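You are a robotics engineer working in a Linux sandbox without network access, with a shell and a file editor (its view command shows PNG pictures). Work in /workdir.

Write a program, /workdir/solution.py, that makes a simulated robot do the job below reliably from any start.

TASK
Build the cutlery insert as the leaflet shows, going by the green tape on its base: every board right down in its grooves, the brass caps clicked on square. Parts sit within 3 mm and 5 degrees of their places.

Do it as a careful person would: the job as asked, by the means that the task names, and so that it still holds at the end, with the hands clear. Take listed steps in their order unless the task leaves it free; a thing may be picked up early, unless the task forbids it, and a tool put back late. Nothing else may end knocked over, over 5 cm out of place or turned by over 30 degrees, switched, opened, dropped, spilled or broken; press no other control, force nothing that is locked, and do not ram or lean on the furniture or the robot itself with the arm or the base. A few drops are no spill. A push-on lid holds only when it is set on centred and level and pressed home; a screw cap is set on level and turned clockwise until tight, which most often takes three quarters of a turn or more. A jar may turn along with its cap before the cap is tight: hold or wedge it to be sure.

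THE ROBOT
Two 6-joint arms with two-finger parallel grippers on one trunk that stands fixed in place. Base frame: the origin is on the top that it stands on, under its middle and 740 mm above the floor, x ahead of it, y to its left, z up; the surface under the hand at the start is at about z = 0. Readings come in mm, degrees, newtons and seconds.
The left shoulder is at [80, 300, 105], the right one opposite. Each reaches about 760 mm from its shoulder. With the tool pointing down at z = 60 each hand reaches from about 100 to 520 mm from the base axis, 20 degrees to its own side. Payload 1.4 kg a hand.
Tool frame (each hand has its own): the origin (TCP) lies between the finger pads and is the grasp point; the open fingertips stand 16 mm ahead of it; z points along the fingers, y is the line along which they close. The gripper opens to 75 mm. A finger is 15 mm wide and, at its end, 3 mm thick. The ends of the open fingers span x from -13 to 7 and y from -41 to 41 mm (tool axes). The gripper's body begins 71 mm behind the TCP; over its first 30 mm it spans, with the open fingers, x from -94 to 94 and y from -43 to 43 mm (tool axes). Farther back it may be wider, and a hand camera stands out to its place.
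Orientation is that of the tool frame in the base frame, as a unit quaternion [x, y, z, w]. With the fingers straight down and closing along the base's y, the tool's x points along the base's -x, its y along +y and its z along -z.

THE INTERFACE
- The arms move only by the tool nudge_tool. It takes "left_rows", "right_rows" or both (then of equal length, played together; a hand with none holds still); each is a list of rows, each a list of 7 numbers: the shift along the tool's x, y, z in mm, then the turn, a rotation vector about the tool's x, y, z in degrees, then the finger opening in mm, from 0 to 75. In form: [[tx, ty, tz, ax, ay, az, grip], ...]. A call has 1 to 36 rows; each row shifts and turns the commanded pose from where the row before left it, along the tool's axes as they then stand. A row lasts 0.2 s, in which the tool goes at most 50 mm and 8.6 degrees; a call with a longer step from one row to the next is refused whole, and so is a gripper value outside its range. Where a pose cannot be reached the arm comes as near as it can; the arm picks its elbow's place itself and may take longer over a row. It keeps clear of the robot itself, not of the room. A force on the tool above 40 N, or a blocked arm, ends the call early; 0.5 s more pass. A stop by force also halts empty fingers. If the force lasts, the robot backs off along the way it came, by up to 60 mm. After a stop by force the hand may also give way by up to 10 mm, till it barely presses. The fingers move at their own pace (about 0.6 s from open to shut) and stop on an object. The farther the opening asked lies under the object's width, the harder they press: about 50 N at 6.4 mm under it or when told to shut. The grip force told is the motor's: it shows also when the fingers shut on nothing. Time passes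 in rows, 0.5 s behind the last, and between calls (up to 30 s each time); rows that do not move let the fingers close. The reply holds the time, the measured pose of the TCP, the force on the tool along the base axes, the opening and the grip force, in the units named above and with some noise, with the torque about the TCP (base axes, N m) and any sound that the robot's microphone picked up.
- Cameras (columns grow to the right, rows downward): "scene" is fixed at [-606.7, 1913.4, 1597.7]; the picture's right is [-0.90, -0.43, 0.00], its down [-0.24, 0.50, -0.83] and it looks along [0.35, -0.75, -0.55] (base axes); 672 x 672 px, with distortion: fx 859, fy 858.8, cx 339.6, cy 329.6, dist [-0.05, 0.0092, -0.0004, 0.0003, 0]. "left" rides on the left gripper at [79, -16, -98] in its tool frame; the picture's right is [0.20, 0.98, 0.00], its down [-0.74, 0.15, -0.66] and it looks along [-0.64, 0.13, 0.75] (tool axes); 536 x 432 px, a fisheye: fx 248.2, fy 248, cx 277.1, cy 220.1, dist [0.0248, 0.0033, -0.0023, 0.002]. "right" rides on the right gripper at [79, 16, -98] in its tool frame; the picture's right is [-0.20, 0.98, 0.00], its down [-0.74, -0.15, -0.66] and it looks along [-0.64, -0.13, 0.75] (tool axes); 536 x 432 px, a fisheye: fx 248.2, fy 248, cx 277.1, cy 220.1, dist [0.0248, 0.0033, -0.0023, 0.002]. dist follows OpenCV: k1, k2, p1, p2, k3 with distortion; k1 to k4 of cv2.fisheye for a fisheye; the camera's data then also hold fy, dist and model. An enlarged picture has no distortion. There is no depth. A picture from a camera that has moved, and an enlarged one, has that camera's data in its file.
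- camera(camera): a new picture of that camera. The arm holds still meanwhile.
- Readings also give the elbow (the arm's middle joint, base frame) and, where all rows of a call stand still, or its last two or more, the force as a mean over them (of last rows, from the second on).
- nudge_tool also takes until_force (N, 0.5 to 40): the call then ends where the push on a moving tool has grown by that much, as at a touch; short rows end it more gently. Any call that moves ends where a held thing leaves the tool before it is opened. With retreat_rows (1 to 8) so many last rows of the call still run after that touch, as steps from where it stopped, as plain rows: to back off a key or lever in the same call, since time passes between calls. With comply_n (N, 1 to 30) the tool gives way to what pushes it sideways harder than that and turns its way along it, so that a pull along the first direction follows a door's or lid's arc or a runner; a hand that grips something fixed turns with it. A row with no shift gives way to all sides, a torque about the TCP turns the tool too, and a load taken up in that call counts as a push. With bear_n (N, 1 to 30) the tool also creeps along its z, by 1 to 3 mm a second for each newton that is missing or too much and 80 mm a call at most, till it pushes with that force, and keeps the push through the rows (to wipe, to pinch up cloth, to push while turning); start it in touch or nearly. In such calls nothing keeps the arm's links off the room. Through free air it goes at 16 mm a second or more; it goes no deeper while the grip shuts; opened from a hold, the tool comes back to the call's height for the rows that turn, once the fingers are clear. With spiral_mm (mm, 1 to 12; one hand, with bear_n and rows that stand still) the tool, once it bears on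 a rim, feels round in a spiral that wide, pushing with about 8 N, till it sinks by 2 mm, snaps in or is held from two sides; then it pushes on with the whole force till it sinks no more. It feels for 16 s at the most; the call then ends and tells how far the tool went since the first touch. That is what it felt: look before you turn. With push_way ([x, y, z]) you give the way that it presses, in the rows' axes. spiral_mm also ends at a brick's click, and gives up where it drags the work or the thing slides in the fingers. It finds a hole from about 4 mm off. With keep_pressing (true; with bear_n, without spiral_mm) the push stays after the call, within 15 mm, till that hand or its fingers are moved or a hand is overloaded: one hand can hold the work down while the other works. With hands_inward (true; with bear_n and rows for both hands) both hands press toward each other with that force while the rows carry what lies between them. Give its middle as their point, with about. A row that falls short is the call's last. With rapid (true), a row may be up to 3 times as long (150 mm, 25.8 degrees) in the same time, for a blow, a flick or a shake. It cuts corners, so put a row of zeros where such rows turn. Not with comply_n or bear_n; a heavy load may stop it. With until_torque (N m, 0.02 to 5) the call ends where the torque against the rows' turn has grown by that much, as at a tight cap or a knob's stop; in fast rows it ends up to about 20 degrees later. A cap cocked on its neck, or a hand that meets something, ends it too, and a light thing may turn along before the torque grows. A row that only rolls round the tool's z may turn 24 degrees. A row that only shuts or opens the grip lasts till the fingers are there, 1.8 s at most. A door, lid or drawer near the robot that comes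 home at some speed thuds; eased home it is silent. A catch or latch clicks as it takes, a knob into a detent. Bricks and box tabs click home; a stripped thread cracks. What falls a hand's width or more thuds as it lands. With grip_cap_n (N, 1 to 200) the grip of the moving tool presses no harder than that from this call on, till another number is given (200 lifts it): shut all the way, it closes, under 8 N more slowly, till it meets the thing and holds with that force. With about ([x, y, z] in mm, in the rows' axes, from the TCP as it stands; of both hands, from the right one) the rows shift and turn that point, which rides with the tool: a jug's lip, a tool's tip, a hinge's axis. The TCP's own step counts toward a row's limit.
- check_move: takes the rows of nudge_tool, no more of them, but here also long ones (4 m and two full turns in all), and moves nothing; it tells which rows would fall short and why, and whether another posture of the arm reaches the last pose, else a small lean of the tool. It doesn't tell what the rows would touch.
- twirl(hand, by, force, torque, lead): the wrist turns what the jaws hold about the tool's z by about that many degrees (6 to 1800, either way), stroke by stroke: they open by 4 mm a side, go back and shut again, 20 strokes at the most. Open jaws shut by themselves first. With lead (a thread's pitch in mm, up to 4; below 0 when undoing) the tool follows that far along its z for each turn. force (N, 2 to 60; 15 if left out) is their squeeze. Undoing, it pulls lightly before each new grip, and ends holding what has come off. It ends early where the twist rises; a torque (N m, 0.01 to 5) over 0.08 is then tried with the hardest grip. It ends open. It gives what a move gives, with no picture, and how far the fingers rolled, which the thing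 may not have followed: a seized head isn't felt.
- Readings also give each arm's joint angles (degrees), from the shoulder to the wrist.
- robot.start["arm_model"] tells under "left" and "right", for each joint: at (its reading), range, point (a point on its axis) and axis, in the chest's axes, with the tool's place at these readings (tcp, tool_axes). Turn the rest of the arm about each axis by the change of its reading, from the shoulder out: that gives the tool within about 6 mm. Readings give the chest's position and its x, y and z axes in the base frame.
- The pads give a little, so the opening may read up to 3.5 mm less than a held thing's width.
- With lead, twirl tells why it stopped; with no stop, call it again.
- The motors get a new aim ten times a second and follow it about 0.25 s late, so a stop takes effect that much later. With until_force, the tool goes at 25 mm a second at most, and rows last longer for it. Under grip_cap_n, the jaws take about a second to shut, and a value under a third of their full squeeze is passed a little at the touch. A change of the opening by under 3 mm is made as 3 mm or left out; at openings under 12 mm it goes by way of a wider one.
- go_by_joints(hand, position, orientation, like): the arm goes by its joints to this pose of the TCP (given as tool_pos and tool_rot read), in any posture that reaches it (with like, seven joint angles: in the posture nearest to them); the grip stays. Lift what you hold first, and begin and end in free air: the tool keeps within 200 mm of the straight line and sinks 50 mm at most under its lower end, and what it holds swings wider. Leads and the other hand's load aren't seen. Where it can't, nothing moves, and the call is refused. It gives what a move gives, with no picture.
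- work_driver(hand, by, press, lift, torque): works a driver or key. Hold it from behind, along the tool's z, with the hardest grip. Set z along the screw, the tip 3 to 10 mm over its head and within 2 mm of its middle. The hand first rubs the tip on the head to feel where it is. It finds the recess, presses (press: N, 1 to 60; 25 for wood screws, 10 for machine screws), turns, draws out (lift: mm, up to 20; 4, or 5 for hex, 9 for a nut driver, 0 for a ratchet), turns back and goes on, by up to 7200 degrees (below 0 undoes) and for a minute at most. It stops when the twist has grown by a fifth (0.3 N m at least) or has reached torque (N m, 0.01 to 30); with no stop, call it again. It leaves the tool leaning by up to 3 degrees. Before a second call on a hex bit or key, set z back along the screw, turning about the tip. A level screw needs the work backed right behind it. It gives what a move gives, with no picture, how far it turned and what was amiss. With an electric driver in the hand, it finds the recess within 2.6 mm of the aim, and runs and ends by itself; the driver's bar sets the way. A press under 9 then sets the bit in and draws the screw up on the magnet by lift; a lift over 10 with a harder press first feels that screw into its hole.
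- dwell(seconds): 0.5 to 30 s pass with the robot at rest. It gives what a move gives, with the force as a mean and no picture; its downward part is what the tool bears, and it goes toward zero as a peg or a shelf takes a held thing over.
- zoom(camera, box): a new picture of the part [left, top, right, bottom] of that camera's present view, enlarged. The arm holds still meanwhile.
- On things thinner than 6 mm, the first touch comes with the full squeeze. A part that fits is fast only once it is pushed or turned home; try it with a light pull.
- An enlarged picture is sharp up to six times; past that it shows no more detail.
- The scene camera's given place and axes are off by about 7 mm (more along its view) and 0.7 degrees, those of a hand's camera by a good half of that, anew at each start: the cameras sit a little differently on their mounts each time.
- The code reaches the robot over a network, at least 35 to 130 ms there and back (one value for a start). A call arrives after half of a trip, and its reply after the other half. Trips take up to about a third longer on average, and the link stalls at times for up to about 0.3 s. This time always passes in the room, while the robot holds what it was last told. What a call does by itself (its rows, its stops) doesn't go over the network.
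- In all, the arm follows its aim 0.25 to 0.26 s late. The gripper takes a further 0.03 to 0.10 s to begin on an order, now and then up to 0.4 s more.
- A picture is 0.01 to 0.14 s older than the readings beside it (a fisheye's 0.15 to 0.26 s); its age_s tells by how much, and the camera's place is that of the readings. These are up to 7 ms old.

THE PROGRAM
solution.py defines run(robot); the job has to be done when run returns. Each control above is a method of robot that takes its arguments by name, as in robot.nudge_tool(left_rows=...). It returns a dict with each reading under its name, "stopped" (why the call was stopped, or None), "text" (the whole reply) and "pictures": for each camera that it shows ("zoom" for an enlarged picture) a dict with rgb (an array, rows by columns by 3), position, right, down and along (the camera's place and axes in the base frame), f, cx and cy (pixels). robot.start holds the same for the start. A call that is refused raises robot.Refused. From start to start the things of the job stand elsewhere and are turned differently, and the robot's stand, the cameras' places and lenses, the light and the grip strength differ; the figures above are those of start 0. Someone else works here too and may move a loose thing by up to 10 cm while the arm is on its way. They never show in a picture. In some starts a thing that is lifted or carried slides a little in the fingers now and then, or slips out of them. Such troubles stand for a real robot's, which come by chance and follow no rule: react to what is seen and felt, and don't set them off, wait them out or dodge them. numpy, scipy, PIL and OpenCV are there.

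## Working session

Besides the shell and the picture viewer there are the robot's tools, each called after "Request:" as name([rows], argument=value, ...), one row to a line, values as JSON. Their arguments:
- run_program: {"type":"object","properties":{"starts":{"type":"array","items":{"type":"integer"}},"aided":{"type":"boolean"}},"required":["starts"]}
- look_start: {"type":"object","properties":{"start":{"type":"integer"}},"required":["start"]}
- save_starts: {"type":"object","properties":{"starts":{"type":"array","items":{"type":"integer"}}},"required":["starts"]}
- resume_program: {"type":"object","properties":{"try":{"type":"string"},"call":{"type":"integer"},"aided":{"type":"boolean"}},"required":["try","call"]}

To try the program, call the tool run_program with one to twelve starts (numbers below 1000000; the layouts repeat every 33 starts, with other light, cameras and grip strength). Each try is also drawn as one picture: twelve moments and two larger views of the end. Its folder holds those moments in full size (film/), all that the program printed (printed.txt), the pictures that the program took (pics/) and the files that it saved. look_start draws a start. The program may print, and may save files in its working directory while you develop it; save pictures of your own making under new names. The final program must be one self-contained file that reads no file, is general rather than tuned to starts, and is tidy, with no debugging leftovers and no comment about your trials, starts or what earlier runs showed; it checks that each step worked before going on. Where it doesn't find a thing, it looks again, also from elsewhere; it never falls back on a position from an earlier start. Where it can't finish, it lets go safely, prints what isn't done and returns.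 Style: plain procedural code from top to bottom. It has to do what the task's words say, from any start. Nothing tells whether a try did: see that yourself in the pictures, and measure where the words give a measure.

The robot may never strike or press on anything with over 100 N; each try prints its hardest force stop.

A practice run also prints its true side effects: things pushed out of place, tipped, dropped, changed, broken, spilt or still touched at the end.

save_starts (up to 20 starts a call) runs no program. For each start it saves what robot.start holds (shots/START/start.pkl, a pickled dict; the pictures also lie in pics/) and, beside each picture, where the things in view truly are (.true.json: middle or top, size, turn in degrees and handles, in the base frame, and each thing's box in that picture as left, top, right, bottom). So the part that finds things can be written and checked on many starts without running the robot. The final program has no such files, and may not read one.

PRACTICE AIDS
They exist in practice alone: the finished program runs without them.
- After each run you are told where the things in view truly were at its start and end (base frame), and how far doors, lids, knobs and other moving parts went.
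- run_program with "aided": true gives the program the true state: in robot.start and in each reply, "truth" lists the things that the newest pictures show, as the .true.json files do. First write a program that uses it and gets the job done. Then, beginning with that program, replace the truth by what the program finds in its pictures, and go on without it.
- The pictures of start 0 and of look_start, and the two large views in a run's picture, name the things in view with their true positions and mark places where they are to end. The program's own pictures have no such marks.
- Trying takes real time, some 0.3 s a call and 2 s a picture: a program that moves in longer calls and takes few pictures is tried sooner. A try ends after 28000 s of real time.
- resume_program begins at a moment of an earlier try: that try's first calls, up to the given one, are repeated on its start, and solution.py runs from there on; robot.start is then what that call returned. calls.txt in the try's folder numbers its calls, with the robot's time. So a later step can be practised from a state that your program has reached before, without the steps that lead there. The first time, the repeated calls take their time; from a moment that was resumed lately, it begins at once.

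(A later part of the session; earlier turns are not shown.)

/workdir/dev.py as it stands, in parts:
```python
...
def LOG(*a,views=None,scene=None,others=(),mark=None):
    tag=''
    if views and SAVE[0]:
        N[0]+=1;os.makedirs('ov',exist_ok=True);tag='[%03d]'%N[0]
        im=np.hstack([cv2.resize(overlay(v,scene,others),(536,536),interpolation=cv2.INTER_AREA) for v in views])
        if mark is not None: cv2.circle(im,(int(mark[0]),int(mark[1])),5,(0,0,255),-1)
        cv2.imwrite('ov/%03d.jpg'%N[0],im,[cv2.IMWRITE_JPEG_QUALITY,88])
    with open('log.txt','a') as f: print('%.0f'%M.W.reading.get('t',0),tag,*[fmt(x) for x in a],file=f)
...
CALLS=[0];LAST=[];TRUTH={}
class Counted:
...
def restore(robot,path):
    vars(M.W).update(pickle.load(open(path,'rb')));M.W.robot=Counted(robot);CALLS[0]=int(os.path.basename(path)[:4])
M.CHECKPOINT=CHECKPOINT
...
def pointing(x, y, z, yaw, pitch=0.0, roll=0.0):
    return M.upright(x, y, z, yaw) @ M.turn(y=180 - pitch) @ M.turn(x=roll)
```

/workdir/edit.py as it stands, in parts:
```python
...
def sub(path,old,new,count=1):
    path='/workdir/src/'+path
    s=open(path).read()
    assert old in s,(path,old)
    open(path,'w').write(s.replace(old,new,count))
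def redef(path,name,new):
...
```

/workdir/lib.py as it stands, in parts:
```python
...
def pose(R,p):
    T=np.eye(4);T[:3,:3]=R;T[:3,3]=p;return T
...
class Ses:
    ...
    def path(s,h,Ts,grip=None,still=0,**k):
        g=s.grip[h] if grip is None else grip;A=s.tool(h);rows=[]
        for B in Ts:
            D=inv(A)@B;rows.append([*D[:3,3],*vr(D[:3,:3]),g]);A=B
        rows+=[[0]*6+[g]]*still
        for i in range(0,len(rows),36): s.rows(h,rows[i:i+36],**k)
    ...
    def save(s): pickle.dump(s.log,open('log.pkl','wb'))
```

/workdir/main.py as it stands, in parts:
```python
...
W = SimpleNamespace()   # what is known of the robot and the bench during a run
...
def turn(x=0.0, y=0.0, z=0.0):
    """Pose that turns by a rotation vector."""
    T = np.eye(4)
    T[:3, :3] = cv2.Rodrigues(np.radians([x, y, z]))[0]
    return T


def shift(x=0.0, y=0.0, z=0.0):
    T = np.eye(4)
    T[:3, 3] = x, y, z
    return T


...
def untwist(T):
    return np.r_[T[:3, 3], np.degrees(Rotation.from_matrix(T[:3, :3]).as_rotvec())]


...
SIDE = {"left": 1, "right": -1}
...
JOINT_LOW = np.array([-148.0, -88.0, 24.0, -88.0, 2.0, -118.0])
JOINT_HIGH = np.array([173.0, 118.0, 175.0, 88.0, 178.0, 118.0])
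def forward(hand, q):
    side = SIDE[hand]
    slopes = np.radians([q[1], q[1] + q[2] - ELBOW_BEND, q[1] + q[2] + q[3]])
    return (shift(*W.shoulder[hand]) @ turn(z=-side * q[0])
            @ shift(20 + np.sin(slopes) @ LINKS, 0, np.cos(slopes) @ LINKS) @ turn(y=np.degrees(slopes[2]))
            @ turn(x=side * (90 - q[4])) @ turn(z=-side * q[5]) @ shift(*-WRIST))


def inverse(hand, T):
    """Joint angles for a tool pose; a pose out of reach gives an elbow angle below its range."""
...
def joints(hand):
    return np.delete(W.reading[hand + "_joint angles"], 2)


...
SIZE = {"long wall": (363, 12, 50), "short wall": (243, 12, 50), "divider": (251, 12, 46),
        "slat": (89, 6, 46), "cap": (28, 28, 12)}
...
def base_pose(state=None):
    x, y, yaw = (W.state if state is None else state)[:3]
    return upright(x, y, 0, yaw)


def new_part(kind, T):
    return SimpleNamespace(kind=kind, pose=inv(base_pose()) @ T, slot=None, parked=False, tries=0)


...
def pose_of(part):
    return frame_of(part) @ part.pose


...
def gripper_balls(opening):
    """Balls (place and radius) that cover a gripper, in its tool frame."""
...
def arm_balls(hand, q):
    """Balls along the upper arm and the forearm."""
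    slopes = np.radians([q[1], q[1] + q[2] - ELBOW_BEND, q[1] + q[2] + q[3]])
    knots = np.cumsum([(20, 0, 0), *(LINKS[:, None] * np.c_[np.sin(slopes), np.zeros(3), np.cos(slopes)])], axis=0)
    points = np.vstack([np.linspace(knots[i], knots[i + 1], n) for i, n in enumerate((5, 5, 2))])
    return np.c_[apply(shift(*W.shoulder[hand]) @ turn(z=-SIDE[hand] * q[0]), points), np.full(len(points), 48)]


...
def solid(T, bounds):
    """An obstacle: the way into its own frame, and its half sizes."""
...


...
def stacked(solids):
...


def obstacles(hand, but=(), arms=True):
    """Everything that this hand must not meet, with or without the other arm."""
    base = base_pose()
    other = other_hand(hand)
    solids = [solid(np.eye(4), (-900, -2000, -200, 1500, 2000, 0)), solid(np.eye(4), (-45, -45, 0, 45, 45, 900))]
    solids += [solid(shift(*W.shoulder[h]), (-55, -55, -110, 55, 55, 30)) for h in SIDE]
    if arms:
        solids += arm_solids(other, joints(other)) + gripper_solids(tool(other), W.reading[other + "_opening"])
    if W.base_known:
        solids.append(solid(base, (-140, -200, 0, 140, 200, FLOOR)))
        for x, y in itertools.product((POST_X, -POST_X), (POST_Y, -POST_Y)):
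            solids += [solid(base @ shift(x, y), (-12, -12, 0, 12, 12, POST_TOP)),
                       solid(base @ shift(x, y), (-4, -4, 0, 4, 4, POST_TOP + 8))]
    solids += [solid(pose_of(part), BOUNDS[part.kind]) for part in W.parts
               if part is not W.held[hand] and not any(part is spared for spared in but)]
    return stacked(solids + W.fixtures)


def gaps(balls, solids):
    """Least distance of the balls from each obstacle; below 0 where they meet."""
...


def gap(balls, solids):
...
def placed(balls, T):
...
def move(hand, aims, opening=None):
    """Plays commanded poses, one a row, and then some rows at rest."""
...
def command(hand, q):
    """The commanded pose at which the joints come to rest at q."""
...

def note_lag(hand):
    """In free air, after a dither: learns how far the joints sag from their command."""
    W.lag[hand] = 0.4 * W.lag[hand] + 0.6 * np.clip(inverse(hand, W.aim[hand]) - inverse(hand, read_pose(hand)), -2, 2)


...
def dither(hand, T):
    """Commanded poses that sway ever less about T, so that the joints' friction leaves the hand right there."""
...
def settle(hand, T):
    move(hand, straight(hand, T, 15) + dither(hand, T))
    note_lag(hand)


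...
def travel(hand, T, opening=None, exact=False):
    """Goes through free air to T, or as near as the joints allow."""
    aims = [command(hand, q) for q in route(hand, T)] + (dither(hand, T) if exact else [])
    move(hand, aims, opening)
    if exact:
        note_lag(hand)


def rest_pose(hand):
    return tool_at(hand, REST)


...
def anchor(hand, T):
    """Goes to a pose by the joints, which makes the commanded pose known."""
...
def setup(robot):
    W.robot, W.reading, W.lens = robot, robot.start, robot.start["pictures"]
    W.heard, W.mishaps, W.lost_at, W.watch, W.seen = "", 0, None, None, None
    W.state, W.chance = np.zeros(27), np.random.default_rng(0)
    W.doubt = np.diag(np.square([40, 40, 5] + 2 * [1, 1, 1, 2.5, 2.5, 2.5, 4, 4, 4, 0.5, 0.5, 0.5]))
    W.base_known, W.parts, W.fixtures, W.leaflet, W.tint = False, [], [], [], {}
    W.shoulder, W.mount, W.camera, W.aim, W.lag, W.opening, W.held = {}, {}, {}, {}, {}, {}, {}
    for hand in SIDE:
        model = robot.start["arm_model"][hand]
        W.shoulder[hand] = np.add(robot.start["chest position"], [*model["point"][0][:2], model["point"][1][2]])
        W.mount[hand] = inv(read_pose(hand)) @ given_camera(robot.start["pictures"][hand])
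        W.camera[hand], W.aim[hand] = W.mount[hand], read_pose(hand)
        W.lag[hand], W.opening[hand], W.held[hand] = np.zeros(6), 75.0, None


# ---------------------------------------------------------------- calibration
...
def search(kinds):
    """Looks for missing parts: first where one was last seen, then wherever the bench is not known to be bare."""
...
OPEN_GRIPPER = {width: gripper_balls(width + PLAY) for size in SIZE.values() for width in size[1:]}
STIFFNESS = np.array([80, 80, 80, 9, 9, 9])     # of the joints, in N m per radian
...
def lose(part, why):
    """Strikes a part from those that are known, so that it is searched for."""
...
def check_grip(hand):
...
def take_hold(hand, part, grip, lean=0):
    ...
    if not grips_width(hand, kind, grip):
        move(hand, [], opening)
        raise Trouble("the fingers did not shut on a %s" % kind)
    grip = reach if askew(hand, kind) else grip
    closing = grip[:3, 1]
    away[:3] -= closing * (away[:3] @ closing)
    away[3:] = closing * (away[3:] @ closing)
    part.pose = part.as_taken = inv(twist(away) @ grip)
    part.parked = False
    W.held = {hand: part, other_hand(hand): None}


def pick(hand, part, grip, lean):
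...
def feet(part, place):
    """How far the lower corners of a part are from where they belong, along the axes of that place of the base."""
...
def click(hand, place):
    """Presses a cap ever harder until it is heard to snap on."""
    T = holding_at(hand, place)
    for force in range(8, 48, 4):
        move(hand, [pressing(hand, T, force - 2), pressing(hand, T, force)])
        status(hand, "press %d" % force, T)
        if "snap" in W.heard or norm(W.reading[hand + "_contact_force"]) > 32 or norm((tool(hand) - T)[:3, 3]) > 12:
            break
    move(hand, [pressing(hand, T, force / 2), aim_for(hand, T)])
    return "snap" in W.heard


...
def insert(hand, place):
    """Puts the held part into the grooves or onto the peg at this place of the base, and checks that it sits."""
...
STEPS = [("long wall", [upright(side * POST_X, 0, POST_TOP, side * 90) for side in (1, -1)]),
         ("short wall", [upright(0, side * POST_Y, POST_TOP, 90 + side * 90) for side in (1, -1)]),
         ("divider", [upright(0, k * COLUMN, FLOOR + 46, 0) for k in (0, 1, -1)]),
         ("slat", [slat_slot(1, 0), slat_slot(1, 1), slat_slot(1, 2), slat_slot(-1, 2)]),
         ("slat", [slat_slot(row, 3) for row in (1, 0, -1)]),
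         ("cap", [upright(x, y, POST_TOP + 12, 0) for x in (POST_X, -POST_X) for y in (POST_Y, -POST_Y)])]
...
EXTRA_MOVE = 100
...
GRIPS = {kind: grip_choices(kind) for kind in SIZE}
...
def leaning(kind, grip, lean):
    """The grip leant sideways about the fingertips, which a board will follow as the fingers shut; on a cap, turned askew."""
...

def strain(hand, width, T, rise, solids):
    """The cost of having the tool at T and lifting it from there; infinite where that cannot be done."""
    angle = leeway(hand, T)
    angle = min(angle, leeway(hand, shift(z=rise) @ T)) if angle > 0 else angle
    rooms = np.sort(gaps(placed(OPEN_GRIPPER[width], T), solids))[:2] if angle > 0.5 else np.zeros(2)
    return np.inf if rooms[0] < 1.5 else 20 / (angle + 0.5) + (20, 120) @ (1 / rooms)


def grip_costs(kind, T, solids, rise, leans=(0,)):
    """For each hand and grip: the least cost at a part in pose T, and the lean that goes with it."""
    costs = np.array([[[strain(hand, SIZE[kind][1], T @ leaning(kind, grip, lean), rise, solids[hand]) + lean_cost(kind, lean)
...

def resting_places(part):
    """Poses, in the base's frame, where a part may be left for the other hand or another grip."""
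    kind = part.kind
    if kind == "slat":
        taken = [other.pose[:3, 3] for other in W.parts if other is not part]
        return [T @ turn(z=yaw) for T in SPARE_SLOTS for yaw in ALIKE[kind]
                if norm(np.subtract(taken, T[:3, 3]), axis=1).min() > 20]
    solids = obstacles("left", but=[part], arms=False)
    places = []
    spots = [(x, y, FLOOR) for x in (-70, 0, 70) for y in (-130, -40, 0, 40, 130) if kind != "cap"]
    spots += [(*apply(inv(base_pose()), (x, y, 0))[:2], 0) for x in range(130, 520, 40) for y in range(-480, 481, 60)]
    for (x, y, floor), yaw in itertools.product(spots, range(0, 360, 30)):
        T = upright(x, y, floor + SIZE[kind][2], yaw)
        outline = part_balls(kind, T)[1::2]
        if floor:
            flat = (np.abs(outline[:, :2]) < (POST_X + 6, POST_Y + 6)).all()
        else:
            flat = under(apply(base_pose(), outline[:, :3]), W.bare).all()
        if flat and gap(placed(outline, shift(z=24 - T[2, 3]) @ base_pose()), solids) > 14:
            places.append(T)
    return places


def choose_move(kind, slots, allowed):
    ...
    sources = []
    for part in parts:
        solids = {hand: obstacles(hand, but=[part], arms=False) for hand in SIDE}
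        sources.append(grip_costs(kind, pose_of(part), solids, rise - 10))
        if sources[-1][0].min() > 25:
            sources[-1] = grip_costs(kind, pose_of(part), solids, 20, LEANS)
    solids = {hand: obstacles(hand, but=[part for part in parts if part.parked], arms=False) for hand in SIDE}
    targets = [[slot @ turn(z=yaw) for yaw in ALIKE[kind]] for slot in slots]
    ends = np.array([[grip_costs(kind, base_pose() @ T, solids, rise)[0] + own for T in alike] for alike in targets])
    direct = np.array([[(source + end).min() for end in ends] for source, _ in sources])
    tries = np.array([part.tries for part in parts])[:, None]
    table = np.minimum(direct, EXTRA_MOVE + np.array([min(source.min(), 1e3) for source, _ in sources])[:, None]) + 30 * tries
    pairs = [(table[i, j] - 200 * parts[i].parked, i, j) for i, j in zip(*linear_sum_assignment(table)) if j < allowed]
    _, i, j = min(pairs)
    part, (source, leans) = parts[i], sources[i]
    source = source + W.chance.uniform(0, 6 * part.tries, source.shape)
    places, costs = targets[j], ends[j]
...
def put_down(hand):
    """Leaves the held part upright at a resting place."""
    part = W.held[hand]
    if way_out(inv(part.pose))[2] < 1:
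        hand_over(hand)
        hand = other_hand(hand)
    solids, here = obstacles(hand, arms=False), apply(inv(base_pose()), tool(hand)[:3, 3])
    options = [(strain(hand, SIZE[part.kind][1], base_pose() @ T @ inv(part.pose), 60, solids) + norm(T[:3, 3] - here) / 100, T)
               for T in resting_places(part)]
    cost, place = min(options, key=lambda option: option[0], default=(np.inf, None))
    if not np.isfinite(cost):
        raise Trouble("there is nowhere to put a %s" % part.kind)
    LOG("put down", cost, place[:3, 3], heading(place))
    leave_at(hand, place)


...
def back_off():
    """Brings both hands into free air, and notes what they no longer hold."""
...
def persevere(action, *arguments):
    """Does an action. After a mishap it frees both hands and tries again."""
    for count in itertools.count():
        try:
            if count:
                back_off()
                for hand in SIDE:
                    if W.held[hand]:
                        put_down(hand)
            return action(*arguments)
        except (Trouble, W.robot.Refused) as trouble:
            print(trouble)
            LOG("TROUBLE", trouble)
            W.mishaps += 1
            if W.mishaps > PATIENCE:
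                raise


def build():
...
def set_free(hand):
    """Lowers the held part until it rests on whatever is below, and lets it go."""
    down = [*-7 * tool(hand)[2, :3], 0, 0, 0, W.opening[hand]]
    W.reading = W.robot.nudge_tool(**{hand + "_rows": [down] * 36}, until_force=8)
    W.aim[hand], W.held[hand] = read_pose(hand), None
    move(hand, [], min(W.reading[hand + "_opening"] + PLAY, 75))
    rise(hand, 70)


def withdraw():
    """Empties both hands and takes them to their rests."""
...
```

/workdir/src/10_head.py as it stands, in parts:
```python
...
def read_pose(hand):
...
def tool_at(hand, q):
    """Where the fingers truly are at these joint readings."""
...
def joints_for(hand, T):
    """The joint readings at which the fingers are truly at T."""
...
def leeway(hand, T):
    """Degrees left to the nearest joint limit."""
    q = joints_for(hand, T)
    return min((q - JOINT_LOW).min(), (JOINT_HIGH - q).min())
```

```bash
cd /workdir; cat > solution.py <<'EOF'
import sys; sys.path.insert(0,'/workdir')
import main,pickle,cv2
from main import *
import dev
def run(robot):
    setup(robot); rng=np.random.default_rng(1); out=[]
    h='left'
    for hand in SIDE:
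        travel(hand,rest_pose(hand)); anchor(hand,rest_pose(hand))
    anchor(h,forward(h,np.array([0,0,85,80,90,0])))
    n=0
    while n<1300:
        if n<700:
            r,a=rng.uniform(70,230),rng.uniform(-100,90)
            T=dev.pointing(60+r*np.cos(np.radians(a)),300+r*np.sin(np.radians(a)),rng.uniform(-10,130),a+rng.uniform(-118,118),rng.uniform(-15,30),rng.uniform(-8,8))
        elif n<1000:
            T=dev.pointing(rng.uniform(-50,260),rng.uniform(-120,200),rng.uniform(0,160),rng.uniform(-180,180),rng.uniform(-15,40),rng.uniform(-8,8))
        else:
            T=forward(h,rng.uniform([-120,-40,30,-88,5,-118],[100,70,160,88,175,118]))
            if T[2,3]<20: continue
        q=inverse(h,T)
        if min((q-JOINT_LOW).min(),(JOINT_HIGH-q).min())<1: continue
        n+=1
        r=robot.check_move(left_rows=[untwist(inv(W.aim[h])@T).tolist()+[48.]])
        out.append((q,T,r['text']))
        if n<3: print(r.keys(),r['text'])
    pickle.dump(out,open('self.pkl','wb'))
EOF
python - <<'EOF'
import pickle,glob,numpy as np,sys
sys.path.insert(0,'/workdir');import main
np.set_printoptions(precision=2,suppress=True)
for f in sorted(glob.glob('/workdir/runs/024_start[36]/ck/*.pkl'))[::3]:
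    d=pickle.load(open(f,'rb'));print(d['lag'])
EOF
```

```text
{'left': array([0., 0., 0., 0., 0., 0.]), 'right': array([0., 0., 0., 0., 0., 0.])}
{'left': array([ 0.06, -0.46, -0.24,  0.06, -0.11, -0.03]), 'right': array([0., 0., 0., 0., 0., 0.])}
{'left': array([ 0.22, -0.34, -0.03,  0.17,  0.15,  0.28]), 'right': array([0., 0., 0., 0., 0., 0.])}
{'left': array([-0.01,  0.05, -0.45, -0.  , -0.1 ,  0.01]), 'right': array([-0.23,  0.38, -0.96,  0.52, -0.08, -0.23])}
{'left': array([ 0.08, -0.44,  0.07,  0.04, -0.01,  0.19]), 'right': array([-0.13,  0.71, -1.38,  0.58, -0.02, -0.03])}
{'left': array([ 0.08, -0.44,  0.07,  0.04, -0.01,  0.19]), 'right': array([-0.02, -0.06, -0.28,  0.1 ,  0.13,  0.23])}
{'left': array([ 0.13, -0.78,  0.14, -0.21,  0.02,  0.  ]), 'right': array([0., 0., 0., 0., 0., 0.])}
{'left': array([ 0.12, -0.14, -0.64,  0.38, -0.06,  0.08]), 'right': array([0., 0., 0., 0., 0., 0.])}
{'left': array([-0.14, -0.17,  0.11, -0.17, -0.15, -0.23]), 'right': array([0., 0., 0., 0., 0., 0.])}
{'left': array([ 0.01, -0.13, -0.09,  0.03, -0.19,  0.1 ]), 'right': array([0., 0., 0., 0., 0., 0.])}
{'left': array([ 0.01, -0.13, -0.09,  0.03, -0.19,  0.1 ]), 'right': array([-0.22,  0.79, -1.69,  1.01, -0.23, -0.14])}
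{'left': array([ 0.11, -0.51,  0.75, -0.23, -0.03,  0.19]), 'right': array([-0.34,  0.18, -0.8 ,  0.58, -0.2 , -0.24])}
```

Request:
run_program(starts=[3], aided=true)

```text
start 3: the program ran to its end; ended at 95 s after 1305 calls; force stops 0; side effects: none; picture: runs/029_start3/film.png
truly, at the start (base frame, mm): long oak wall middle [365.0, 412.0, 29.0], turned 0.0 degrees; short oak wall middle [320.0, 498.0, 29.0], turned 0.0 degrees; long oak wall middle [365.0, 455.0, 29.0], turned 0.0 degrees; short oak wall middle [320.0, 541.0, 29.0], turned 0.0 degrees; walnut divider middle [147.0, 627.0, 23.0], turned -1.0 degrees; walnut divider middle [320.0, -112.0, 27.0], turned 0.0 degrees; walnut divider middle [320.0, -155.0, 27.0], turned 0.0 degrees; beech slat middle [210.0, -245.0, 27.0], turned -90.0 degrees; beech slat middle [254.0, -245.0, 27.0], turned -90.0 degrees; beech slat middle [298.0, -245.0, 27.0], turned -90.0 degrees; beech slat middle [342.0, -245.0, 27.0], turned -90.0 degrees; beech slat middle [386.0, -245.0, 27.0], turned -90.0 degrees; beech slat middle [430.0, -245.0, 27.0], turned -90.0 degrees; beech slat middle [474.0, -245.0, 27.0], turned -90.0 degrees; brass corner cap middle [594.0, 529.0, 6.0], turned -152.0 degrees; brass corner cap middle [564.0, 614.0, 6.0], turned 12.0 degrees
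truly, at the end (base frame, mm): long oak wall middle [365.0, 412.0, 29.0], turned 0.0 degrees; short oak wall middle [320.0, 498.0, 29.0], turned 0.0 degrees; long oak wall middle [365.0, 455.0, 29.0], turned 0.0 degrees; short oak wall middle [320.0, 541.0, 29.0], turned 0.0 degrees; walnut divider middle [147.0, 627.0, 23.0], turned -1.0 degrees; walnut divider middle [320.0, -112.0, 27.0], turned 0.0 degrees; walnut divider middle [320.0, -155.0, 27.0], turned 0.0 degrees; beech slat middle [210.0, -245.0, 27.0], turned -90.0 degrees; beech slat middle [386.0, -245.0, 27.0], turned -90.0 degrees; beech slat middle [430.0, -245.0, 27.0], turned -90.0 degrees; beech slat middle [474.0, -245.0, 27.0], turned -90.0 degrees; brass corner cap middle [594.0, 529.0, 6.0], turned -152.0 degrees; brass corner cap middle [651.0, -151.0, 6.0], turned -130.0 degrees; brass corner cap middle [563.0, -161.0, 6.0], turned 136.0 degrees; insert base middle [340.0, 150.0, 33.0], turned -90.0 degrees; leaflet middle [627.0, 113.0, 133.0], turned -92.0 degrees
dict_keys(['stopped', 'text', 'left hand would fall short', 'truth', 'pictures']) left hand would fall short: row 1 (row 1: joint 6 at its end (1 is at the shoulder); short by 166.0 mm and 81.0 degrees; no clear posture reaches the last pose from here; it does with the tool turned by [-30.0, -3.0, -1.0] degrees about the base axes)
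dict_keys(['stopped', 'text', 'every row is in reach', 'truth', 'pictures']) every row is in reach
```

```bash
cd /workdir; cat > /tmp/s1.py <<'EOF'
import pickle,re,collections,numpy as np
D=pickle.load(open('/workdir/runs/029_start3/self.pkl','rb'))
C=collections.Counter()
for i,(q,T,t) in enumerate(D):
    m=re.search(r'row 1: (.*?); short by ([\d.]+) mm and ([\d.]+) deg(?:rees)?;? ?(.*)',t)
    k=(0 if i<700 else 1 if i<1000 else 2, (m[1]+' | '+re.sub(r'\[.*?\]|[-\d.]+','',m[4])[:60]) if m else t[:60])
    C[k]+=1
for k in sorted(C): print(k,C[k])
EOF
python /tmp/s1.py
```

```text
(0, 'every row is in reach') 424
(0, 'joint 4 at its end (1 is at the shoulder) | another posture of the arm reaches the last pose)') 2
(0, 'joint 4 at its end (1 is at the shoulder) | no clear posture reaches the last pose from here)') 3
(0, 'joint 4, 6 at its end (1 is at the shoulder) | another posture of the arm reaches the last pose)') 2
(0, 'joint 4, 6 at its end (1 is at the shoulder) | no clear posture reaches the last pose from here)') 1
(0, 'joint 6 at its end (1 is at the shoulder) | another posture of the arm reaches the last pose)') 3
(0, 'joint 6 at its end (1 is at the shoulder) | no clear posture reaches the last pose from here)') 3
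(0, 'joint 6 at its end (1 is at the shoulder) | no clear posture reaches the last pose from here; it does wi') 2
(0, "the arm would meet the robot's body | another posture of the arm reaches the last pose)") 8
(0, "the arm would meet the robot's body | no clear posture reaches the last pose from here)") 116
(0, "the arm would meet the robot's body | no clear posture reaches the last pose from here; it does wi") 136
(1, 'every row is in reach') 185
(1, 'joint 4 at its end (1 is at the shoulder) | another posture of the arm reaches the last pose)') 11
(1, 'joint 4 at its end (1 is at the shoulder) | no clear posture reaches the last pose from here)') 6
(1, 'joint 4 at its end (1 is at the shoulder) | no clear posture reaches the last pose from here; it does wi') 3
(1, 'joint 4, 6 at its end (1 is at the shoulder) | no clear posture reaches the last pose from here)') 1
(1, 'joint 6 at its end (1 is at the shoulder) | another posture of the arm reaches the last pose)') 3
(1, 'joint 6 at its end (1 is at the shoulder) | no clear posture reaches the last pose from here)') 5
(1, 'joint 6 at its end (1 is at the shoulder) | no clear posture reaches the last pose from here; it does wi') 3
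(1, "the arm would meet the robot's body | another posture of the arm reaches the last pose)") 16
(1, "the arm would meet the robot's body | no clear posture reaches the last pose from here)") 33
(1, "the arm would meet the robot's body | no clear posture reaches the last pose from here; it does wi") 34
(2, 'every row is in reach') 192
(2, 'joint 4 at its end (1 is at the shoulder) | another posture of the arm reaches the last pose)') 78
(2, 'joint 4 at its end (1 is at the shoulder) | no clear posture reaches the last pose from here)') 8
(2, 'joint 4 at its end (1 is at the shoulder) | no clear posture reaches the last pose from here; it does wi') 4
(2, 'joint 5 at its end (1 is at the shoulder) | another posture of the arm reaches the last pose)') 1
(2, 'joint 6 at its end (1 is at the shoulder) | another posture of the arm reaches the last pose)') 2
(2, "the arm can't take that pose from this posture | another posture of the arm reaches the last pose)") 1
(2, 'the arm would meet the other arm | no clear posture reaches the last pose from here)') 1
(2, 'the arm would meet the other arm | no clear posture reaches the last pose from here; it does wi') 2
(2, "the arm would meet the robot's body | another posture of the arm reaches the last pose)") 2
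(2, "the arm would meet the robot's body | no clear posture reaches the last pose from here)") 4
(2, "the arm would meet the robot's body | no clear posture reaches the last pose from here; it does wi") 5
```

```bash
cd /workdir
cat > /tmp/s2.py <<'EOF'
import sys; sys.path.insert(0,'/workdir')
import main,pickle,re,numpy as np,dev,cv2
from main import *
vars(W).update(pickle.load(open('/workdir/runs/024_start3/ck/0895.pkl','rb')))
D=pickle.load(open('/workdir/runs/029_start3/self.pkl','rb'))
X=[]
for i,(q,T,t) in enumerate(D):
    y=0 if 'every row' in t else 1 if "robot's body" in t and 'no clear posture' in t else -1
    if y>=0: X.append((i,y,q,T,float(re.search(r'short by ([\d.]+)',t)[1]) if y else 0))
G=gripper_balls(48)
sh=W.shoulder['left'];print(sh)
rows=[]
for i,y,q,T,s in X:
    B=placed(G,T)
    g1=gap(B,stacked([solid(shift(*sh), (-55, -55, -110, 55, 55, 30))]))
    g2=gap(B,stacked([solid(np.eye(4), (-45, -45, 0, 45, 45, 900))]))
    A=arm_balls('left',q)
    up=np.linspace(A[0,:3],A[4,:3],20)
    g3=(norm(B[:,None,:3]-up,axis=2)-B[:,3:]).min()
    g4=gap(A[2:],stacked([solid(np.eye(4), (-45, -45, 0, 45, 45, 900))]))
    rows.append((i,y,g1,g2,g3,g4,s,*q))
R=np.array(rows);np.save('/tmp/R.npy',R)
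im=np.full((500,1500,3),255,np.uint8)
for r in R:
    c=(0,0,255) if r[1] else (0,150,0)
    if r[0]<700:
        cv2.circle(im,(int(150+r[2]*2.5),int(500-r[4]*2.5)),2,c,-1)
        cv2.circle(im,(int(1000+(r[8]+60)*5),int(500-(r[9]-100)*6)),2,c,-1)
    elif r[0]<1000 and r[2]>40: cv2.circle(im,(int(650+r[3]*2),int(400-r[5]*1.5)),2,c,-1)
for v in range(-50,150,25): cv2.putText(im,str(v),(int(150+v*2.5),495),0,0.4,(0,0,0));cv2.putText(im,str(v),(int(650+v*2),495),0,0.4,(0,0,0))
for v in range(0,200,25): cv2.putText(im,str(v),(0,int(500-v*2.5)),0,0.4,(0,0,0));cv2.putText(im,str(v),(520,int(400-v*1.5)),0,0.4,(0,0,0))
cv2.imwrite('/tmp/m.png',im)
EOF
python /tmp/s2.py
```

```text
[ 59.9 300.  105.1]
```

View /tmp/m.png

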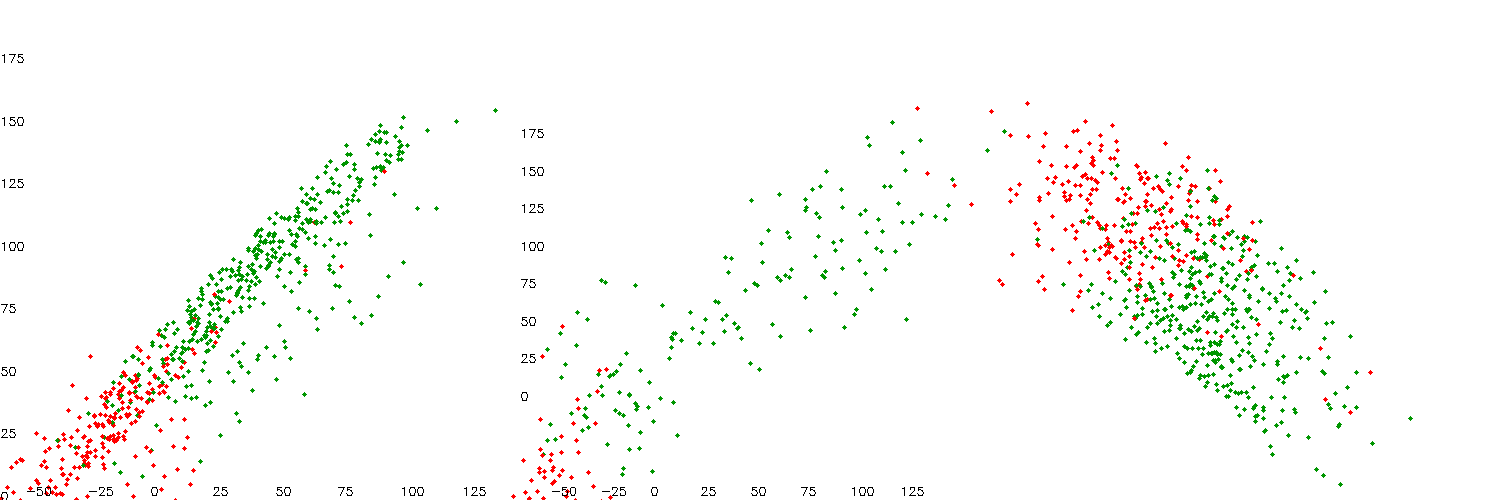

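```bash
cd /workdir; cat >> /tmp/s2.py <<'EOF'
print('outliers')
for (i,y,q,T,s),r in zip(X,R):
    if y and r[2]>5 and r[3]>-5:
        B=placed(G,T);S=stacked([solid(shift(*sh), (-55, -55, -110, 55, 55, 30))])
        k=np.argmin([gap(B[j:j+1],S) for j in range(len(B))])
        print(i,r[2:7].round(),q.round(),T[:3,3].round(),G[k])
best=[]
sel=[(x,r) for x,r in zip(X,R) if r[3]>0 and not (x[1] and r[2]>40)]
Y=np.array([x[1] for x,r in sel]);P=np.array([placed(G,x[3]) for x,r in sel])
rad=norm(P[:,:,:2]-sh[:2],axis=2)
for Rr in (20,30,40,50,60,70):
  for Z in (100,115,130,145,160,175):
    d=np.stack([rad-Rr,P[:,:,2]-Z],-1);g=(norm(np.maximum(d,0),axis=2)+np.minimum(d.max(2),0)-P[:,:,3]).min(1)
    th=np.sort(g[Y==1])[-2];best.append((((g<=th)&(Y==0)).sum(),Rr,Z,th))
print(sorted(best)[:8],(Y==0).sum())
EOF
python /tmp/s2.py
```

```text
[ 59.9 300.  105.1]
outliers
3 [  7. 110.  54. 129.   4.] [ 52. -31. 133.  79.  80. -50.] [126. 221.  95.] [  5.   -45.48 -40.     0.  ]
9 [  7.  68.  51. 104.  14.] [111. -40. 140.  73. 112.  64.] [ 43. 187.  80.] [  5.  49. -56.   0.]
27 [  9. 234.  32.  45.  81.] [-84. -44. 137.  73.  85. -29.] [ 64. 402.  96.] [  5.   -45.48 -40.     0.  ]
49 [ 11. 223.  12. 196.  27.] [ -6. -29. 139.  67.  89.  -2.] [174. 309.  68.] [  87.   17. -107.   22.]
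60 [ 14. 152.  21. 174.  12.] [ 33. -16. 135.  73.  86. -17.] [146. 244.  66.] [  5. -24.  16.   0.]
73 [ 32. 346.  80. 131.  42.] [-78. -22. 152.  45.  73. -81.] [ 99. 454. -10.] [-36. -44. -76.  20.]
98 [ 15. 209.  25. 205.   4.] [ 13. -19. 128.  85.  95.  -3.] [146. 299. 110.] [  5. -27.  16.   0.]
120 [ 26. 341.  69. 162.  50.] [ -91.  -14.  147.   58.   63. -101.] [ 95. 438.  -0.] [-62. -44. -76.  20.]
134 [  7.  38.  62.  66. 105.] [110. -26. 148.  54.  94. -48.] [ 58. 160.  24.] [  87.  -17. -107.   22.]
148 [ 17. 265.  60. 146.  13.] [-30. -32. 156.  47.  63. -65.] [198. 335.   4.] [-10. -44. -76.  20.]
151 [ 26. 337.  63. 126.  22.] [-93. -23. 146.  60.  60. -85.] [ 98. 441.  25.] [-10. -44. -76.  20.]
177 [  6. 214.  43. 191.  10.] [ -8. -31. 151.  59.  64. -73.] [183. 283.  18.] [-10. -44. -76.  20.]
201 [  7. 122.  45. 193.   7.] [ 23. -30. 145.  65. 112.  71.] [179. 274.  39.] [-10.  44. -76.  20.]
208 [ 11. 195.  49. 205.   5.] [ 14. -28. 145.  63.  82. -69.] [187. 287.  35.] [-10. -44. -76.  20.]
212 [27. 57. 76. 82. 28.] [  66.  -17.  147.   55.   77. -100.] [128. 157.   3.] [-10. -44. -76.  20.]
220 [ 16. 206.   6. 207.   5.] [  1. -19. 137.  75.  85.   3.] [141. 282.  68.] [ 5. 27. 16.  0.]
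255 [  6. 312.  56.  98.  31.] [-73. -31. 154.  51.  91.  71.] [136. 420.   8.] [-10.  44. -76.  20.]
279 [  7. 310.  57. 138.  70.] [-100.  -20.  143.   62.   85.   45.] [ 84. 420.  36.] [  87.   17. -107.   22.]
296 [  5. 116.  43. 183.   8.] [ 29. -37. 150.  59. 112.  64.] [182. 262.  31.] [-10.  44. -76.  20.]
301 [ 27. 338.  67.  90.  63.] [-79. -32. 153.  48. 106.  77.] [ 84. 456.   9.] [-10.  44. -76.  20.]
322 [  6. 221.   9. 196.  44.] [ -6. -38. 141.  72.  81. -23.] [151. 300.  72.] [  87.   17. -107.   22.]
341 [25. 43. 67. 75. 57.] [  69.  -21.  140.   69.   65. -101.] [ 80. 157.  43.] [-10. -44. -76.  20.]
343 [18. 46. 59. 35. 64.] [ 92. -14. 148.  55.  96. -62.] [113. 183.   5.] [-10. -44. -76.  20.]
360 [ 14. 263.  32.  49.  30.] [-95. -44. 135.  61.  82.  -6.] [ 64. 457. 120.] [  87.   17. -107.   22.]
384 [ 18. 300.  73. 130.  67.] [-76. -22. 151.  47. 103.  54.] [ 93. 438.  -3.] [  87.   17. -107.   22.]
448 [10. 54. 50. 59. 32.] [ 80. -24. 140.  69.  93.  36.] [ 59. 195.  56.] [  87.   17. -107.   22.]
473 [ 14. 268.  55. 158.   5.] [-70. -16. 127.  84.  89.  29.] [117. 382. 105.] [ 5. 27. 16.  0.]
496 [ 10. 208.  -0. 171.  29.] [-16. -39. 141.  70.  85.   2.] [157. 312.  75.] [-10.  44. -76.  20.]
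576 [ 26. 320.  82. 162.   9.] [-37. -21. 152.  35.  71. -48.] [217. 389.  -7.] [  87.  -17. -107.   22.]
580 [ 5. 24. 54.  4. 40.] [ 90. -10. 138.  63. 100. -29.] [109. 178.  38.] [  87.  -17. -107.   22.]
646 [ 17. 203.  12. 171.  12.] [-15. -52. 136.  73.  91.   4.] [158. 328. 113.] [  5.   40.2 -24.    0. ]
649 [ 17. 334.  69. 153.  18.] [-62. -18. 143.  62. 106.  92.] [122. 428.  19.] [-10.  44. -76.  20.]
667 [  9. 230.  21.  55.  42.] [-49. -60. 137.  76.  79. -26.] [130. 360. 120.] [  5. -24. -24.   0.]
896 [19. 53. 63. 86. 39.] [ 73. -32. 143.  62.  68. -62.] [ 75. 160.  54.] [  87.  -17. -107.   22.]
905 [34. 60. 21. 69. 53.] [ 75. -25. 134.  74.  85.  -2.] [ 75. 197.  86.] [  5.    45.48 -40.     0.  ]
1086 [ 42. 352.  91. 173. 145.] [-106.  -12.  148.   21.   32.  -25.] [129. 537.  49.] [  87.  -17. -107.   22.]
1098 [ 40. 352.  52. 326.  44.] [-109.   54.  128.   83.   48.   10.] [140. 424.  40.] [-20.88  32.28   0.     0.  ]
1272 [401. 111. 268. -62. 274.] [  96.   59.   88.  -52.  106. -109.] [  80. -358.   69.] [ -44.    0. -170.   42.]
[(np.int64(128), 50, 100, np.float64(48.95743471978699)), (np.int64(130), 20, 100, np.float64(74.48680965349375)), (np.int64(132), 40, 100, np.float64(58.12844787509165)), (np.int64(144), 30, 100, np.float64(68.12844787509165)), (np.int64(148), 60, 115, np.float64(38.12844787509165)), (np.int64(154), 30, 115, np.float64(64.48680965349375)), (np.int64(155), 70, 115, np.float64(31.159412918680005)), (np.int64(156), 20, 115, np.float64(74.48680965349375))] 729
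```

```bash
cd /workdir; cat > /tmp/e1.py <<'EOF'
import sys; sys.path.insert(0,'/workdir')
from edit import *
sub('35_space.py','''def obstacles(hand''','''def body():
    """The robot's mast, and the room that the arms keep clear around their feet."""
    return [solid(np.eye(4), (-45, -45, 0, 45, 45, 900))] + [solid(shift(*W.shoulder[h]), (-70, -70, -110, 70, 70, 45)) for h in SIDE]


def obstacles(hand''')
sub('35_space.py','''    solids = [solid(np.eye(4), (-900, -2000, -200, 1500, 2000, 0)), solid(np.eye(4), (-45, -45, 0, 45, 45, 900))]
    solids += [solid(shift(*W.shoulder[h]), (-55, -55, -110, 55, 55, 30)) for h in SIDE]
''','''    solids = [solid(np.eye(4), (-900, -2000, -200, 1500, 2000, 0))] + body()
''')
redef('10_head.py','leeway','''
def joint_room(q):
    """Degrees left to the nearest joint limit."""
    return min((q - JOINT_LOW).min(), (JOINT_HIGH - q).min())


def leeway(hand, T):
    return joint_room(joints_for(hand, T))
''')
redef('60_handle.py','pressing','''
def pressing_joints(hand, T, force):
    """The joint command at which the hand, held up at T, pushes straight down with this force."""
    q = joints_for(hand, T)
    levers = np.array([tool_at(hand, q + step)[2, 3] - T[2, 3] for step in np.eye(6)]) / np.radians(1000)
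    return q - np.degrees(force * levers / STIFFNESS)


def pressing(hand, T, force):
    return command(hand, pressing_joints(hand, T, force))
''')
sub('60_handle.py','''    q = joints_for(hand, T)
    levers = np.array([tool_at(hand, q + step)[2, 3] - T[2, 3] for step in np.eye(6)]) / np.radians(1000)
    return q - np.degrees(force * levers / STIFFNESS)''','''    q = joints_for(hand, T)
    heights = np.array([tool_at(hand, q + step)[2, 3] for step in np.eye(7, 6)])
    return q - np.degrees(force * (heights[:6] - heights[6]) / np.radians(1000) / STIFFNESS)''')
sub('70_plan.py','''def resting_places(''','''def slot_costs(kind, T, solids, rise):
    """For each hand and grip: the cost of putting a part into the slot at T, with room for the push that it may need."""
    costs, robot = grip_costs(kind, T, solids, rise)[0], stacked(body())
    for h, g in np.argwhere(np.isfinite(costs)):
        hand, (own, grip) = list(SIDE)[h], GRIPS[kind][g]
        q = pressing_joints(hand, T @ grip, 26 if kind == "cap" else 8)
        room = gap(placed(OPEN_GRIPPER[SIZE[kind][1]], tool_at(hand, q)), robot)
        costs[h, g] += own + 3 * max(0, -joint_room(q)) + 4 * max(0, 12 - room)
    return costs


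def resting_places(''')
sub('70_plan.py','''[[grip_costs(kind, base_pose() @ T, solids, rise)[0] + own for T in alike] for alike in targets]''','''[[slot_costs(kind, base_pose() @ T, solids, rise) for T in alike] for alike in targets]''')
redef('40_motion.py','note_lag','''
def note_lag(hand, T):
    """In free air, after a dither about T: learns how far the joints sag, or finds the command anew if it has strayed."""
    astray = untwist(inv(W.aim[hand]) @ read_pose(hand))
    if norm(astray[:3]) > 16 or norm(astray[3:]) > 3.5:
        LOG("ASTRAY", astray)
        W.lag[hand] = np.zeros(6)
        return anchor(hand, T)
    W.lag[hand] = 0.4 * W.lag[hand] + 0.6 * np.clip(inverse(hand, W.aim[hand]) - inverse(hand, read_pose(hand)), -2, 2)
''')
sub('40_motion.py','''dither(hand, T))
    note_lag(hand)''','''dither(hand, T))
    note_lag(hand, T)''')
sub('40_motion.py','''    if exact:
        note_lag(hand)''','''    if exact:
        note_lag(hand, T)''')
sub('80_mend.py','''base_pose() @ T @ inv(part.pose), 60, solids)''','''base_pose() @ T @ shift(z=5) @ inv(part.pose), 55, solids)''')
sub('90_run.py','''            if count:
                back_off()
                for hand in SIDE:
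                    if W.held[hand]:
                        put_down(hand)
''','''            if count:
                back_off()
                for hand in SIDE:
                    if part := W.held[hand]:
                        part.refusals += 1
                        (put_down if part.refusals < 4 else set_free)(hand)
''')
sub('20_parts.py','parked=False, tries=0)','parked=False, tries=0, refusals=0)')
sub('60_handle.py','''    part.parked = False
''','''    part.parked, part.refusals = False, 0
''')
sub('90_run.py','''    W.aim[hand], W.held[hand] = read_pose(hand), None
''','''    W.aim[hand] = read_pose(hand)
    lose(W.held[hand], None)
''')
EOF
python /tmp/e1.py; sh build.sh; python strip.py; grep -n "lose(" src/*.py; cat > /tmp/s3.py <<'EOF'
import sys; sys.path.insert(0,'/workdir')
import main,pickle,re,numpy as np,dev,cv2,os,time
from main import *
os.chdir('/tmp/o')
vars(W).update(pickle.load(open('/workdir/runs/024_start3/ck/0895.pkl','rb')))
S={h:obstacles(h,arms=False) for h in SIDE}
for dx in (0,-20):
  for slot in STEPS[5][1][2:3]:
    t=time.time();c=slot_costs('cap',shift(dx)@base_pose()@slot,S,24);print(time.time()-t)
    for h in range(2):
        for g in np.argsort(c[h])[:40:3]:
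            if np.isfinite(c[h,g]):
                hand=list(SIDE)[h];T=shift(dx)@base_pose()@slot@GRIPS['cap'][g][1];q=pressing_joints(hand,T,26)
                print(dx,hand,g//17*90,g%17*3,'%.0f'%c[h,g],q.round(),'room %.0f -> %.0f'%(gap(placed(OPEN_GRIPPER[28],T),stacked(body())),gap(placed(OPEN_GRIPPER[28],tool_at(hand,q)),stacked(body()))))
EOF
python /tmp/s3.py
```

```text
2056 lines, longest 141
unused ['MISTAKEN', 'edge_points', 'grip_choices', 'part_boxes', 'run', 'side_grip_choices']
src/60_handle.py:128:def lose(part, why):
src/60_handle.py:159:        raise Trouble(lose(part, "a %s is not in the fingers" % part.kind))
src/60_handle.py:188:        raise Trouble(lose(part, "a %s is not where it was" % kind))
src/90_run.py:39:            lose(part, None)
src/90_run.py:80:    lose(W.held[hand], None)
0.09797406196594238
0 left 90 0 55 [-30. -20. 136.  64.  96.  61.] room 9 -> 4
0 left 90 3 62 [-28. -21. 137.  65.  97.  64.] room 9 -> 2
0 left 90 6 70 [-24. -23. 138.  66.  99.  67.] room 10 -> -1
0 left 90 30 75 [  5. -25. 139.  71. 112.  97.] room 11 -> 1
0 left 90 27 80 [  1. -26. 139.  71. 110.  93.] room 11 -> -1
0 left 270 12 83 [ -13.  -25.  138.   74.   77. -102.] room 10 -> -3
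0 left 270 9 86 [ -9. -26. 139.  74.  78. -98.] room 10 -> -4
0 left 270 3 86 [ -1. -27. 140.  72.  81. -90.] room 10 -> -5
0 left 0 3 134 [-12. -17. 134.  59.  88. -10.] room 8 -> -16
0.060695648193359375
-20 left 0 0 125 [-13. -19. 135.  60.  88. -11.] room 13 -> -15
```

```bash
cd /workdir; cat > /tmp/e1.py <<'EOF'
import sys; sys.path.insert(0,'/workdir')
from edit import *
redef('35_space.py','body','''
def body():
    """The robot's mast and the feet of its arms."""
    return [solid(np.eye(4), (-45, -45, 0, 45, 45, 900))] + [solid(shift(*W.shoulder[h]), (-55, -55, -110, 55, 55, 30)) for h in SIDE]
''')
sub('40_motion.py','''def rest_pose(''','''def meets_body(hand, aim):
    """Asks the robot whether its own body would keep the arm from this commanded pose."""
    above = np.clip(inverse(hand, shift(z=50) @ aim), JOINT_LOW, JOINT_HIGH)
    poses = [W.aim[hand], *(forward(hand, q) for q in np.linspace(joints(hand), above, 12)[1:]), aim]
    rows = [untwist(inv(A) @ B).tolist() + [48.0] for A, B in itertools.pairwise(poses)]
    return "robot's body" in W.robot.check_move(**{hand + "_rows": rows})["text"]


def rest_pose(''')
sub('40_motion.py','''        W.lag[hand], W.opening[hand], W.held[hand] = np.zeros(6), 75.0, None
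''','''        W.lag[hand], W.opening[hand], W.held[hand] = np.zeros(6), 75.0, None
    W.body, W.jammed = stacked(body()), {}
''')
redef('70_plan.py','strain','''
def strain(hand, width, T, rise, solids):
    """The cost of having the tool at T and lifting it from there; infinite where that cannot be done."""
    angle = leeway(hand, T)
    if angle < 0.5 or (angle := min(angle, leeway(hand, shift(z=rise) @ T))) < 0.5:
        return np.inf
    balls = placed(OPEN_GRIPPER[width], T)
    rooms = np.sort(gaps(balls, solids))[:2]
    return np.inf if rooms[0] < 1.5 else 20 / (angle + 0.5) + (20, 120) @ (1 / rooms) + max(0, 30 - gap(balls, W.body))
''')
redef('70_plan.py','slot_costs','''
def slot_costs(kind, slot, solids, rise):
    """For each hand and grip: the cost of putting a part into this slot, with room for the push that it may need."""
    costs = grip_costs(kind, base_pose() @ slot, solids, rise)[0]
    for h, g in np.argwhere(np.isfinite(costs)):
        hand, (own, grip) = list(SIDE)[h], GRIPS[kind][g]
        q = pressing_joints(hand, base_pose() @ slot @ grip, 26 if kind == "cap" else 8)
        aim, key = shift(-4) @ command(hand, q), (hand, *np.round(slot @ grip, 2).ravel())
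        if key not in W.jammed:
            W.jammed[key] = gap(placed(OPEN_GRIPPER[SIZE[kind][1]], aim), W.body) < 35 and meets_body(hand, aim)
        costs[h, g] += own + 2 * max(0, -joint_room(q)) + 1.5 * EXTRA_MOVE * W.jammed[key]
    return costs
''')
sub('70_plan.py','slot_costs(kind, base_pose() @ T, solids, rise) for T in alike','slot_costs(kind, T, solids, rise) for T in alike')
sub('60_handle.py','''        if "snap" in W.heard or norm(W.reading[hand + "_contact_force"]) > 32 or''','''        if "snap" in W.heard or norm(W.reading[hand + "_contact_force"]) > 32 or''')
EOF
python /tmp/e1.py; sh build.sh; python strip.py
python - <<'EOF'
import re
s=open('/workdir/dev.py').read()
s=s.replace("M.W.robot=Counted(robot);CALLS[0]","M.W.body=M.stacked(M.body());vars(M.W).setdefault('jammed',{});[vars(p).setdefault('refusals',0) for p in M.W.parts];M.W.robot=Counted(robot);CALLS[0]")
open('/workdir/dev.py','w').write(s)
EOF
cat > solution.py <<'EOF'
import sys; sys.path.insert(0,'/workdir')
import main,pickle,cv2
from main import *
import dev
from dev import LOG
FORCE=[32,40]
DROP=[0,1,0,1]
_c=main.choose_move
def choose(kind,slots,allowed):
    p=_c(kind,slots,allowed)
    LOG('jammed',len(W.jammed),sum(W.jammed.values()))
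    if FORCE and not p.part.parked and not p.part.tries and not p.lean:
        S=obstacles(p.hand,but=[p.part],arms=False); sk=FORCE.pop(0)
        c,p.grip,p.lean=min(((c+strain(p.hand,28,pose_of(p.part)@leaning('cap',g,s),20,S),g,s) for c,g in GRIPS['cap'] for s in (sk,-sk)),key=lambda e:e[0])
        LOG('FORCED',p.lean,c)
        main.pick(p.hand,p.part,p.grip,p.lean); main.put_down(p.hand)
        return choose(kind,slots,allowed)
    if DROP and not p.part.parked and not p.part.tries:
        DROP.pop(0)
        main.pick(p.hand,p.part,p.grip,p.lean)
        h=p.hand
        T=max((dev.pointing(420,SIDE[h]*y,z,yaw,pt) @ turn(z=90) for y in (480,520) for z in (90,110) for yaw in range(-180,180,30) for pt in (60,)),key=lambda T:min(leeway(h,T),10)+min(gap(placed(gripper_balls(48),T),obstacles(h)),30))
        travel(h,T); LOG('DROP',untwist(T)); move(h,[],60); check_grip(h)
    return p
main.choose_move=choose
def run(robot):
    dev.restore(robot,'/workdir/runs/024_start3/ck/0895.pkl'); W.mishaps=0; main.PATIENCE=10
    try: build()
    except Trouble: pass
    withdraw()
EOF
```

```text
2069 lines, longest 141
unused ['MISTAKEN', 'edge_points', 'grip_choices', 'part_boxes', 'run', 'side_grip_choices']
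```

Request:
resume_program(try="024_start3", call=895, aided=true)

```text
start 3: the program ran to its end; ended at 2268 s after 310 calls; force stops 1, the hardest at 47 N; side effects: wd side0 is still touched; picture: runs/030_start3/film.png
truly, at the start (base frame, mm): long oak wall middle [365.0, 412.0, 29.0], turned 0.0 degrees; short oak wall middle [320.0, 498.0, 29.0], turned 0.0 degrees; long oak wall middle [365.0, 455.0, 29.0], turned 0.0 degrees; short oak wall middle [320.0, 541.0, 29.0], turned 0.0 degrees; walnut divider middle [147.0, 627.0, 23.0], turned -1.0 degrees; walnut divider middle [320.0, -112.0, 27.0], turned 0.0 degrees; walnut divider middle [320.0, -155.0, 27.0], turned 0.0 degrees; beech slat middle [210.0, -245.0, 27.0], turned -90.0 degrees; beech slat middle [254.0, -245.0, 27.0], turned -90.0 degrees; beech slat middle [298.0, -245.0, 27.0], turned -90.0 degrees; beech slat middle [342.0, -245.0, 27.0], turned -90.0 degrees; beech slat middle [386.0, -245.0, 27.0], turned -90.0 degrees; beech slat middle [430.0, -245.0, 27.0], turned -90.0 degrees; beech slat middle [474.0, -245.0, 27.0], turned -90.0 degrees; brass corner cap middle [594.0, 529.0, 6.0], turned -152.0 degrees; brass corner cap middle [564.0, 614.0, 6.0], turned 12.0 degrees
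truly, at the end (base frame, mm): long oak wall middle [469.0, 152.0, 33.0], turned 90.0 degrees; short oak wall middle [342.0, -37.0, 33.0], turned 0.0 degrees; long oak wall middle [213.0, 151.0, 33.0], turned -90.0 degrees; short oak wall middle [340.0, 339.0, 33.0], turned -180.0 degrees; walnut divider middle [340.0, 245.0, 31.0], turned 0.0 degrees; walnut divider middle [341.0, 151.0, 31.0], turned 0.0 degrees; walnut divider middle [341.0, 57.0, 31.0], turned 0.0 degrees; beech slat middle [400.0, 198.0, 31.0], turned -90.0 degrees; beech slat middle [400.0, 292.0, 31.0], turned -90.0 degrees; beech slat middle [341.0, 10.0, 31.0], turned -89.0 degrees; beech slat middle [401.0, 104.0, 31.0], turned -90.0 degrees; beech slat middle [401.0, 10.0, 31.0], turned -89.0 degrees; brass corner cap middle [316.0, -109.0, 6.0], turned 151.0 degrees; brass corner cap middle [564.0, 614.0, 6.0], turned 12.0 degrees; brass corner cap middle [651.0, -151.0, 6.0], turned -130.0 degrees; brass corner cap middle [213.0, -37.0, 65.0], turned -90.0 degrees
the right hand was stopped: stopped in row 8 (right hand): the held thing left the tool; the commanded pose is now the measured one
a cap is not in the fingers
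a cap is not where it was
the right hand was stopped: stopped in row 13 (right hand): the force on the tool passed its limit at 47 N (the readings are from after the stop); the commanded pose is now the measured one
the right hand was stopped: out of reach
the right hand was stopped: out of reach
the right hand was stopped: out of reach
the right hand was stopped: out of reach
the right hand was stopped: out of reach
the right hand was stopped: out of reach
the right hand was stopped: out of reach
the right hand was stopped: out of reach
```

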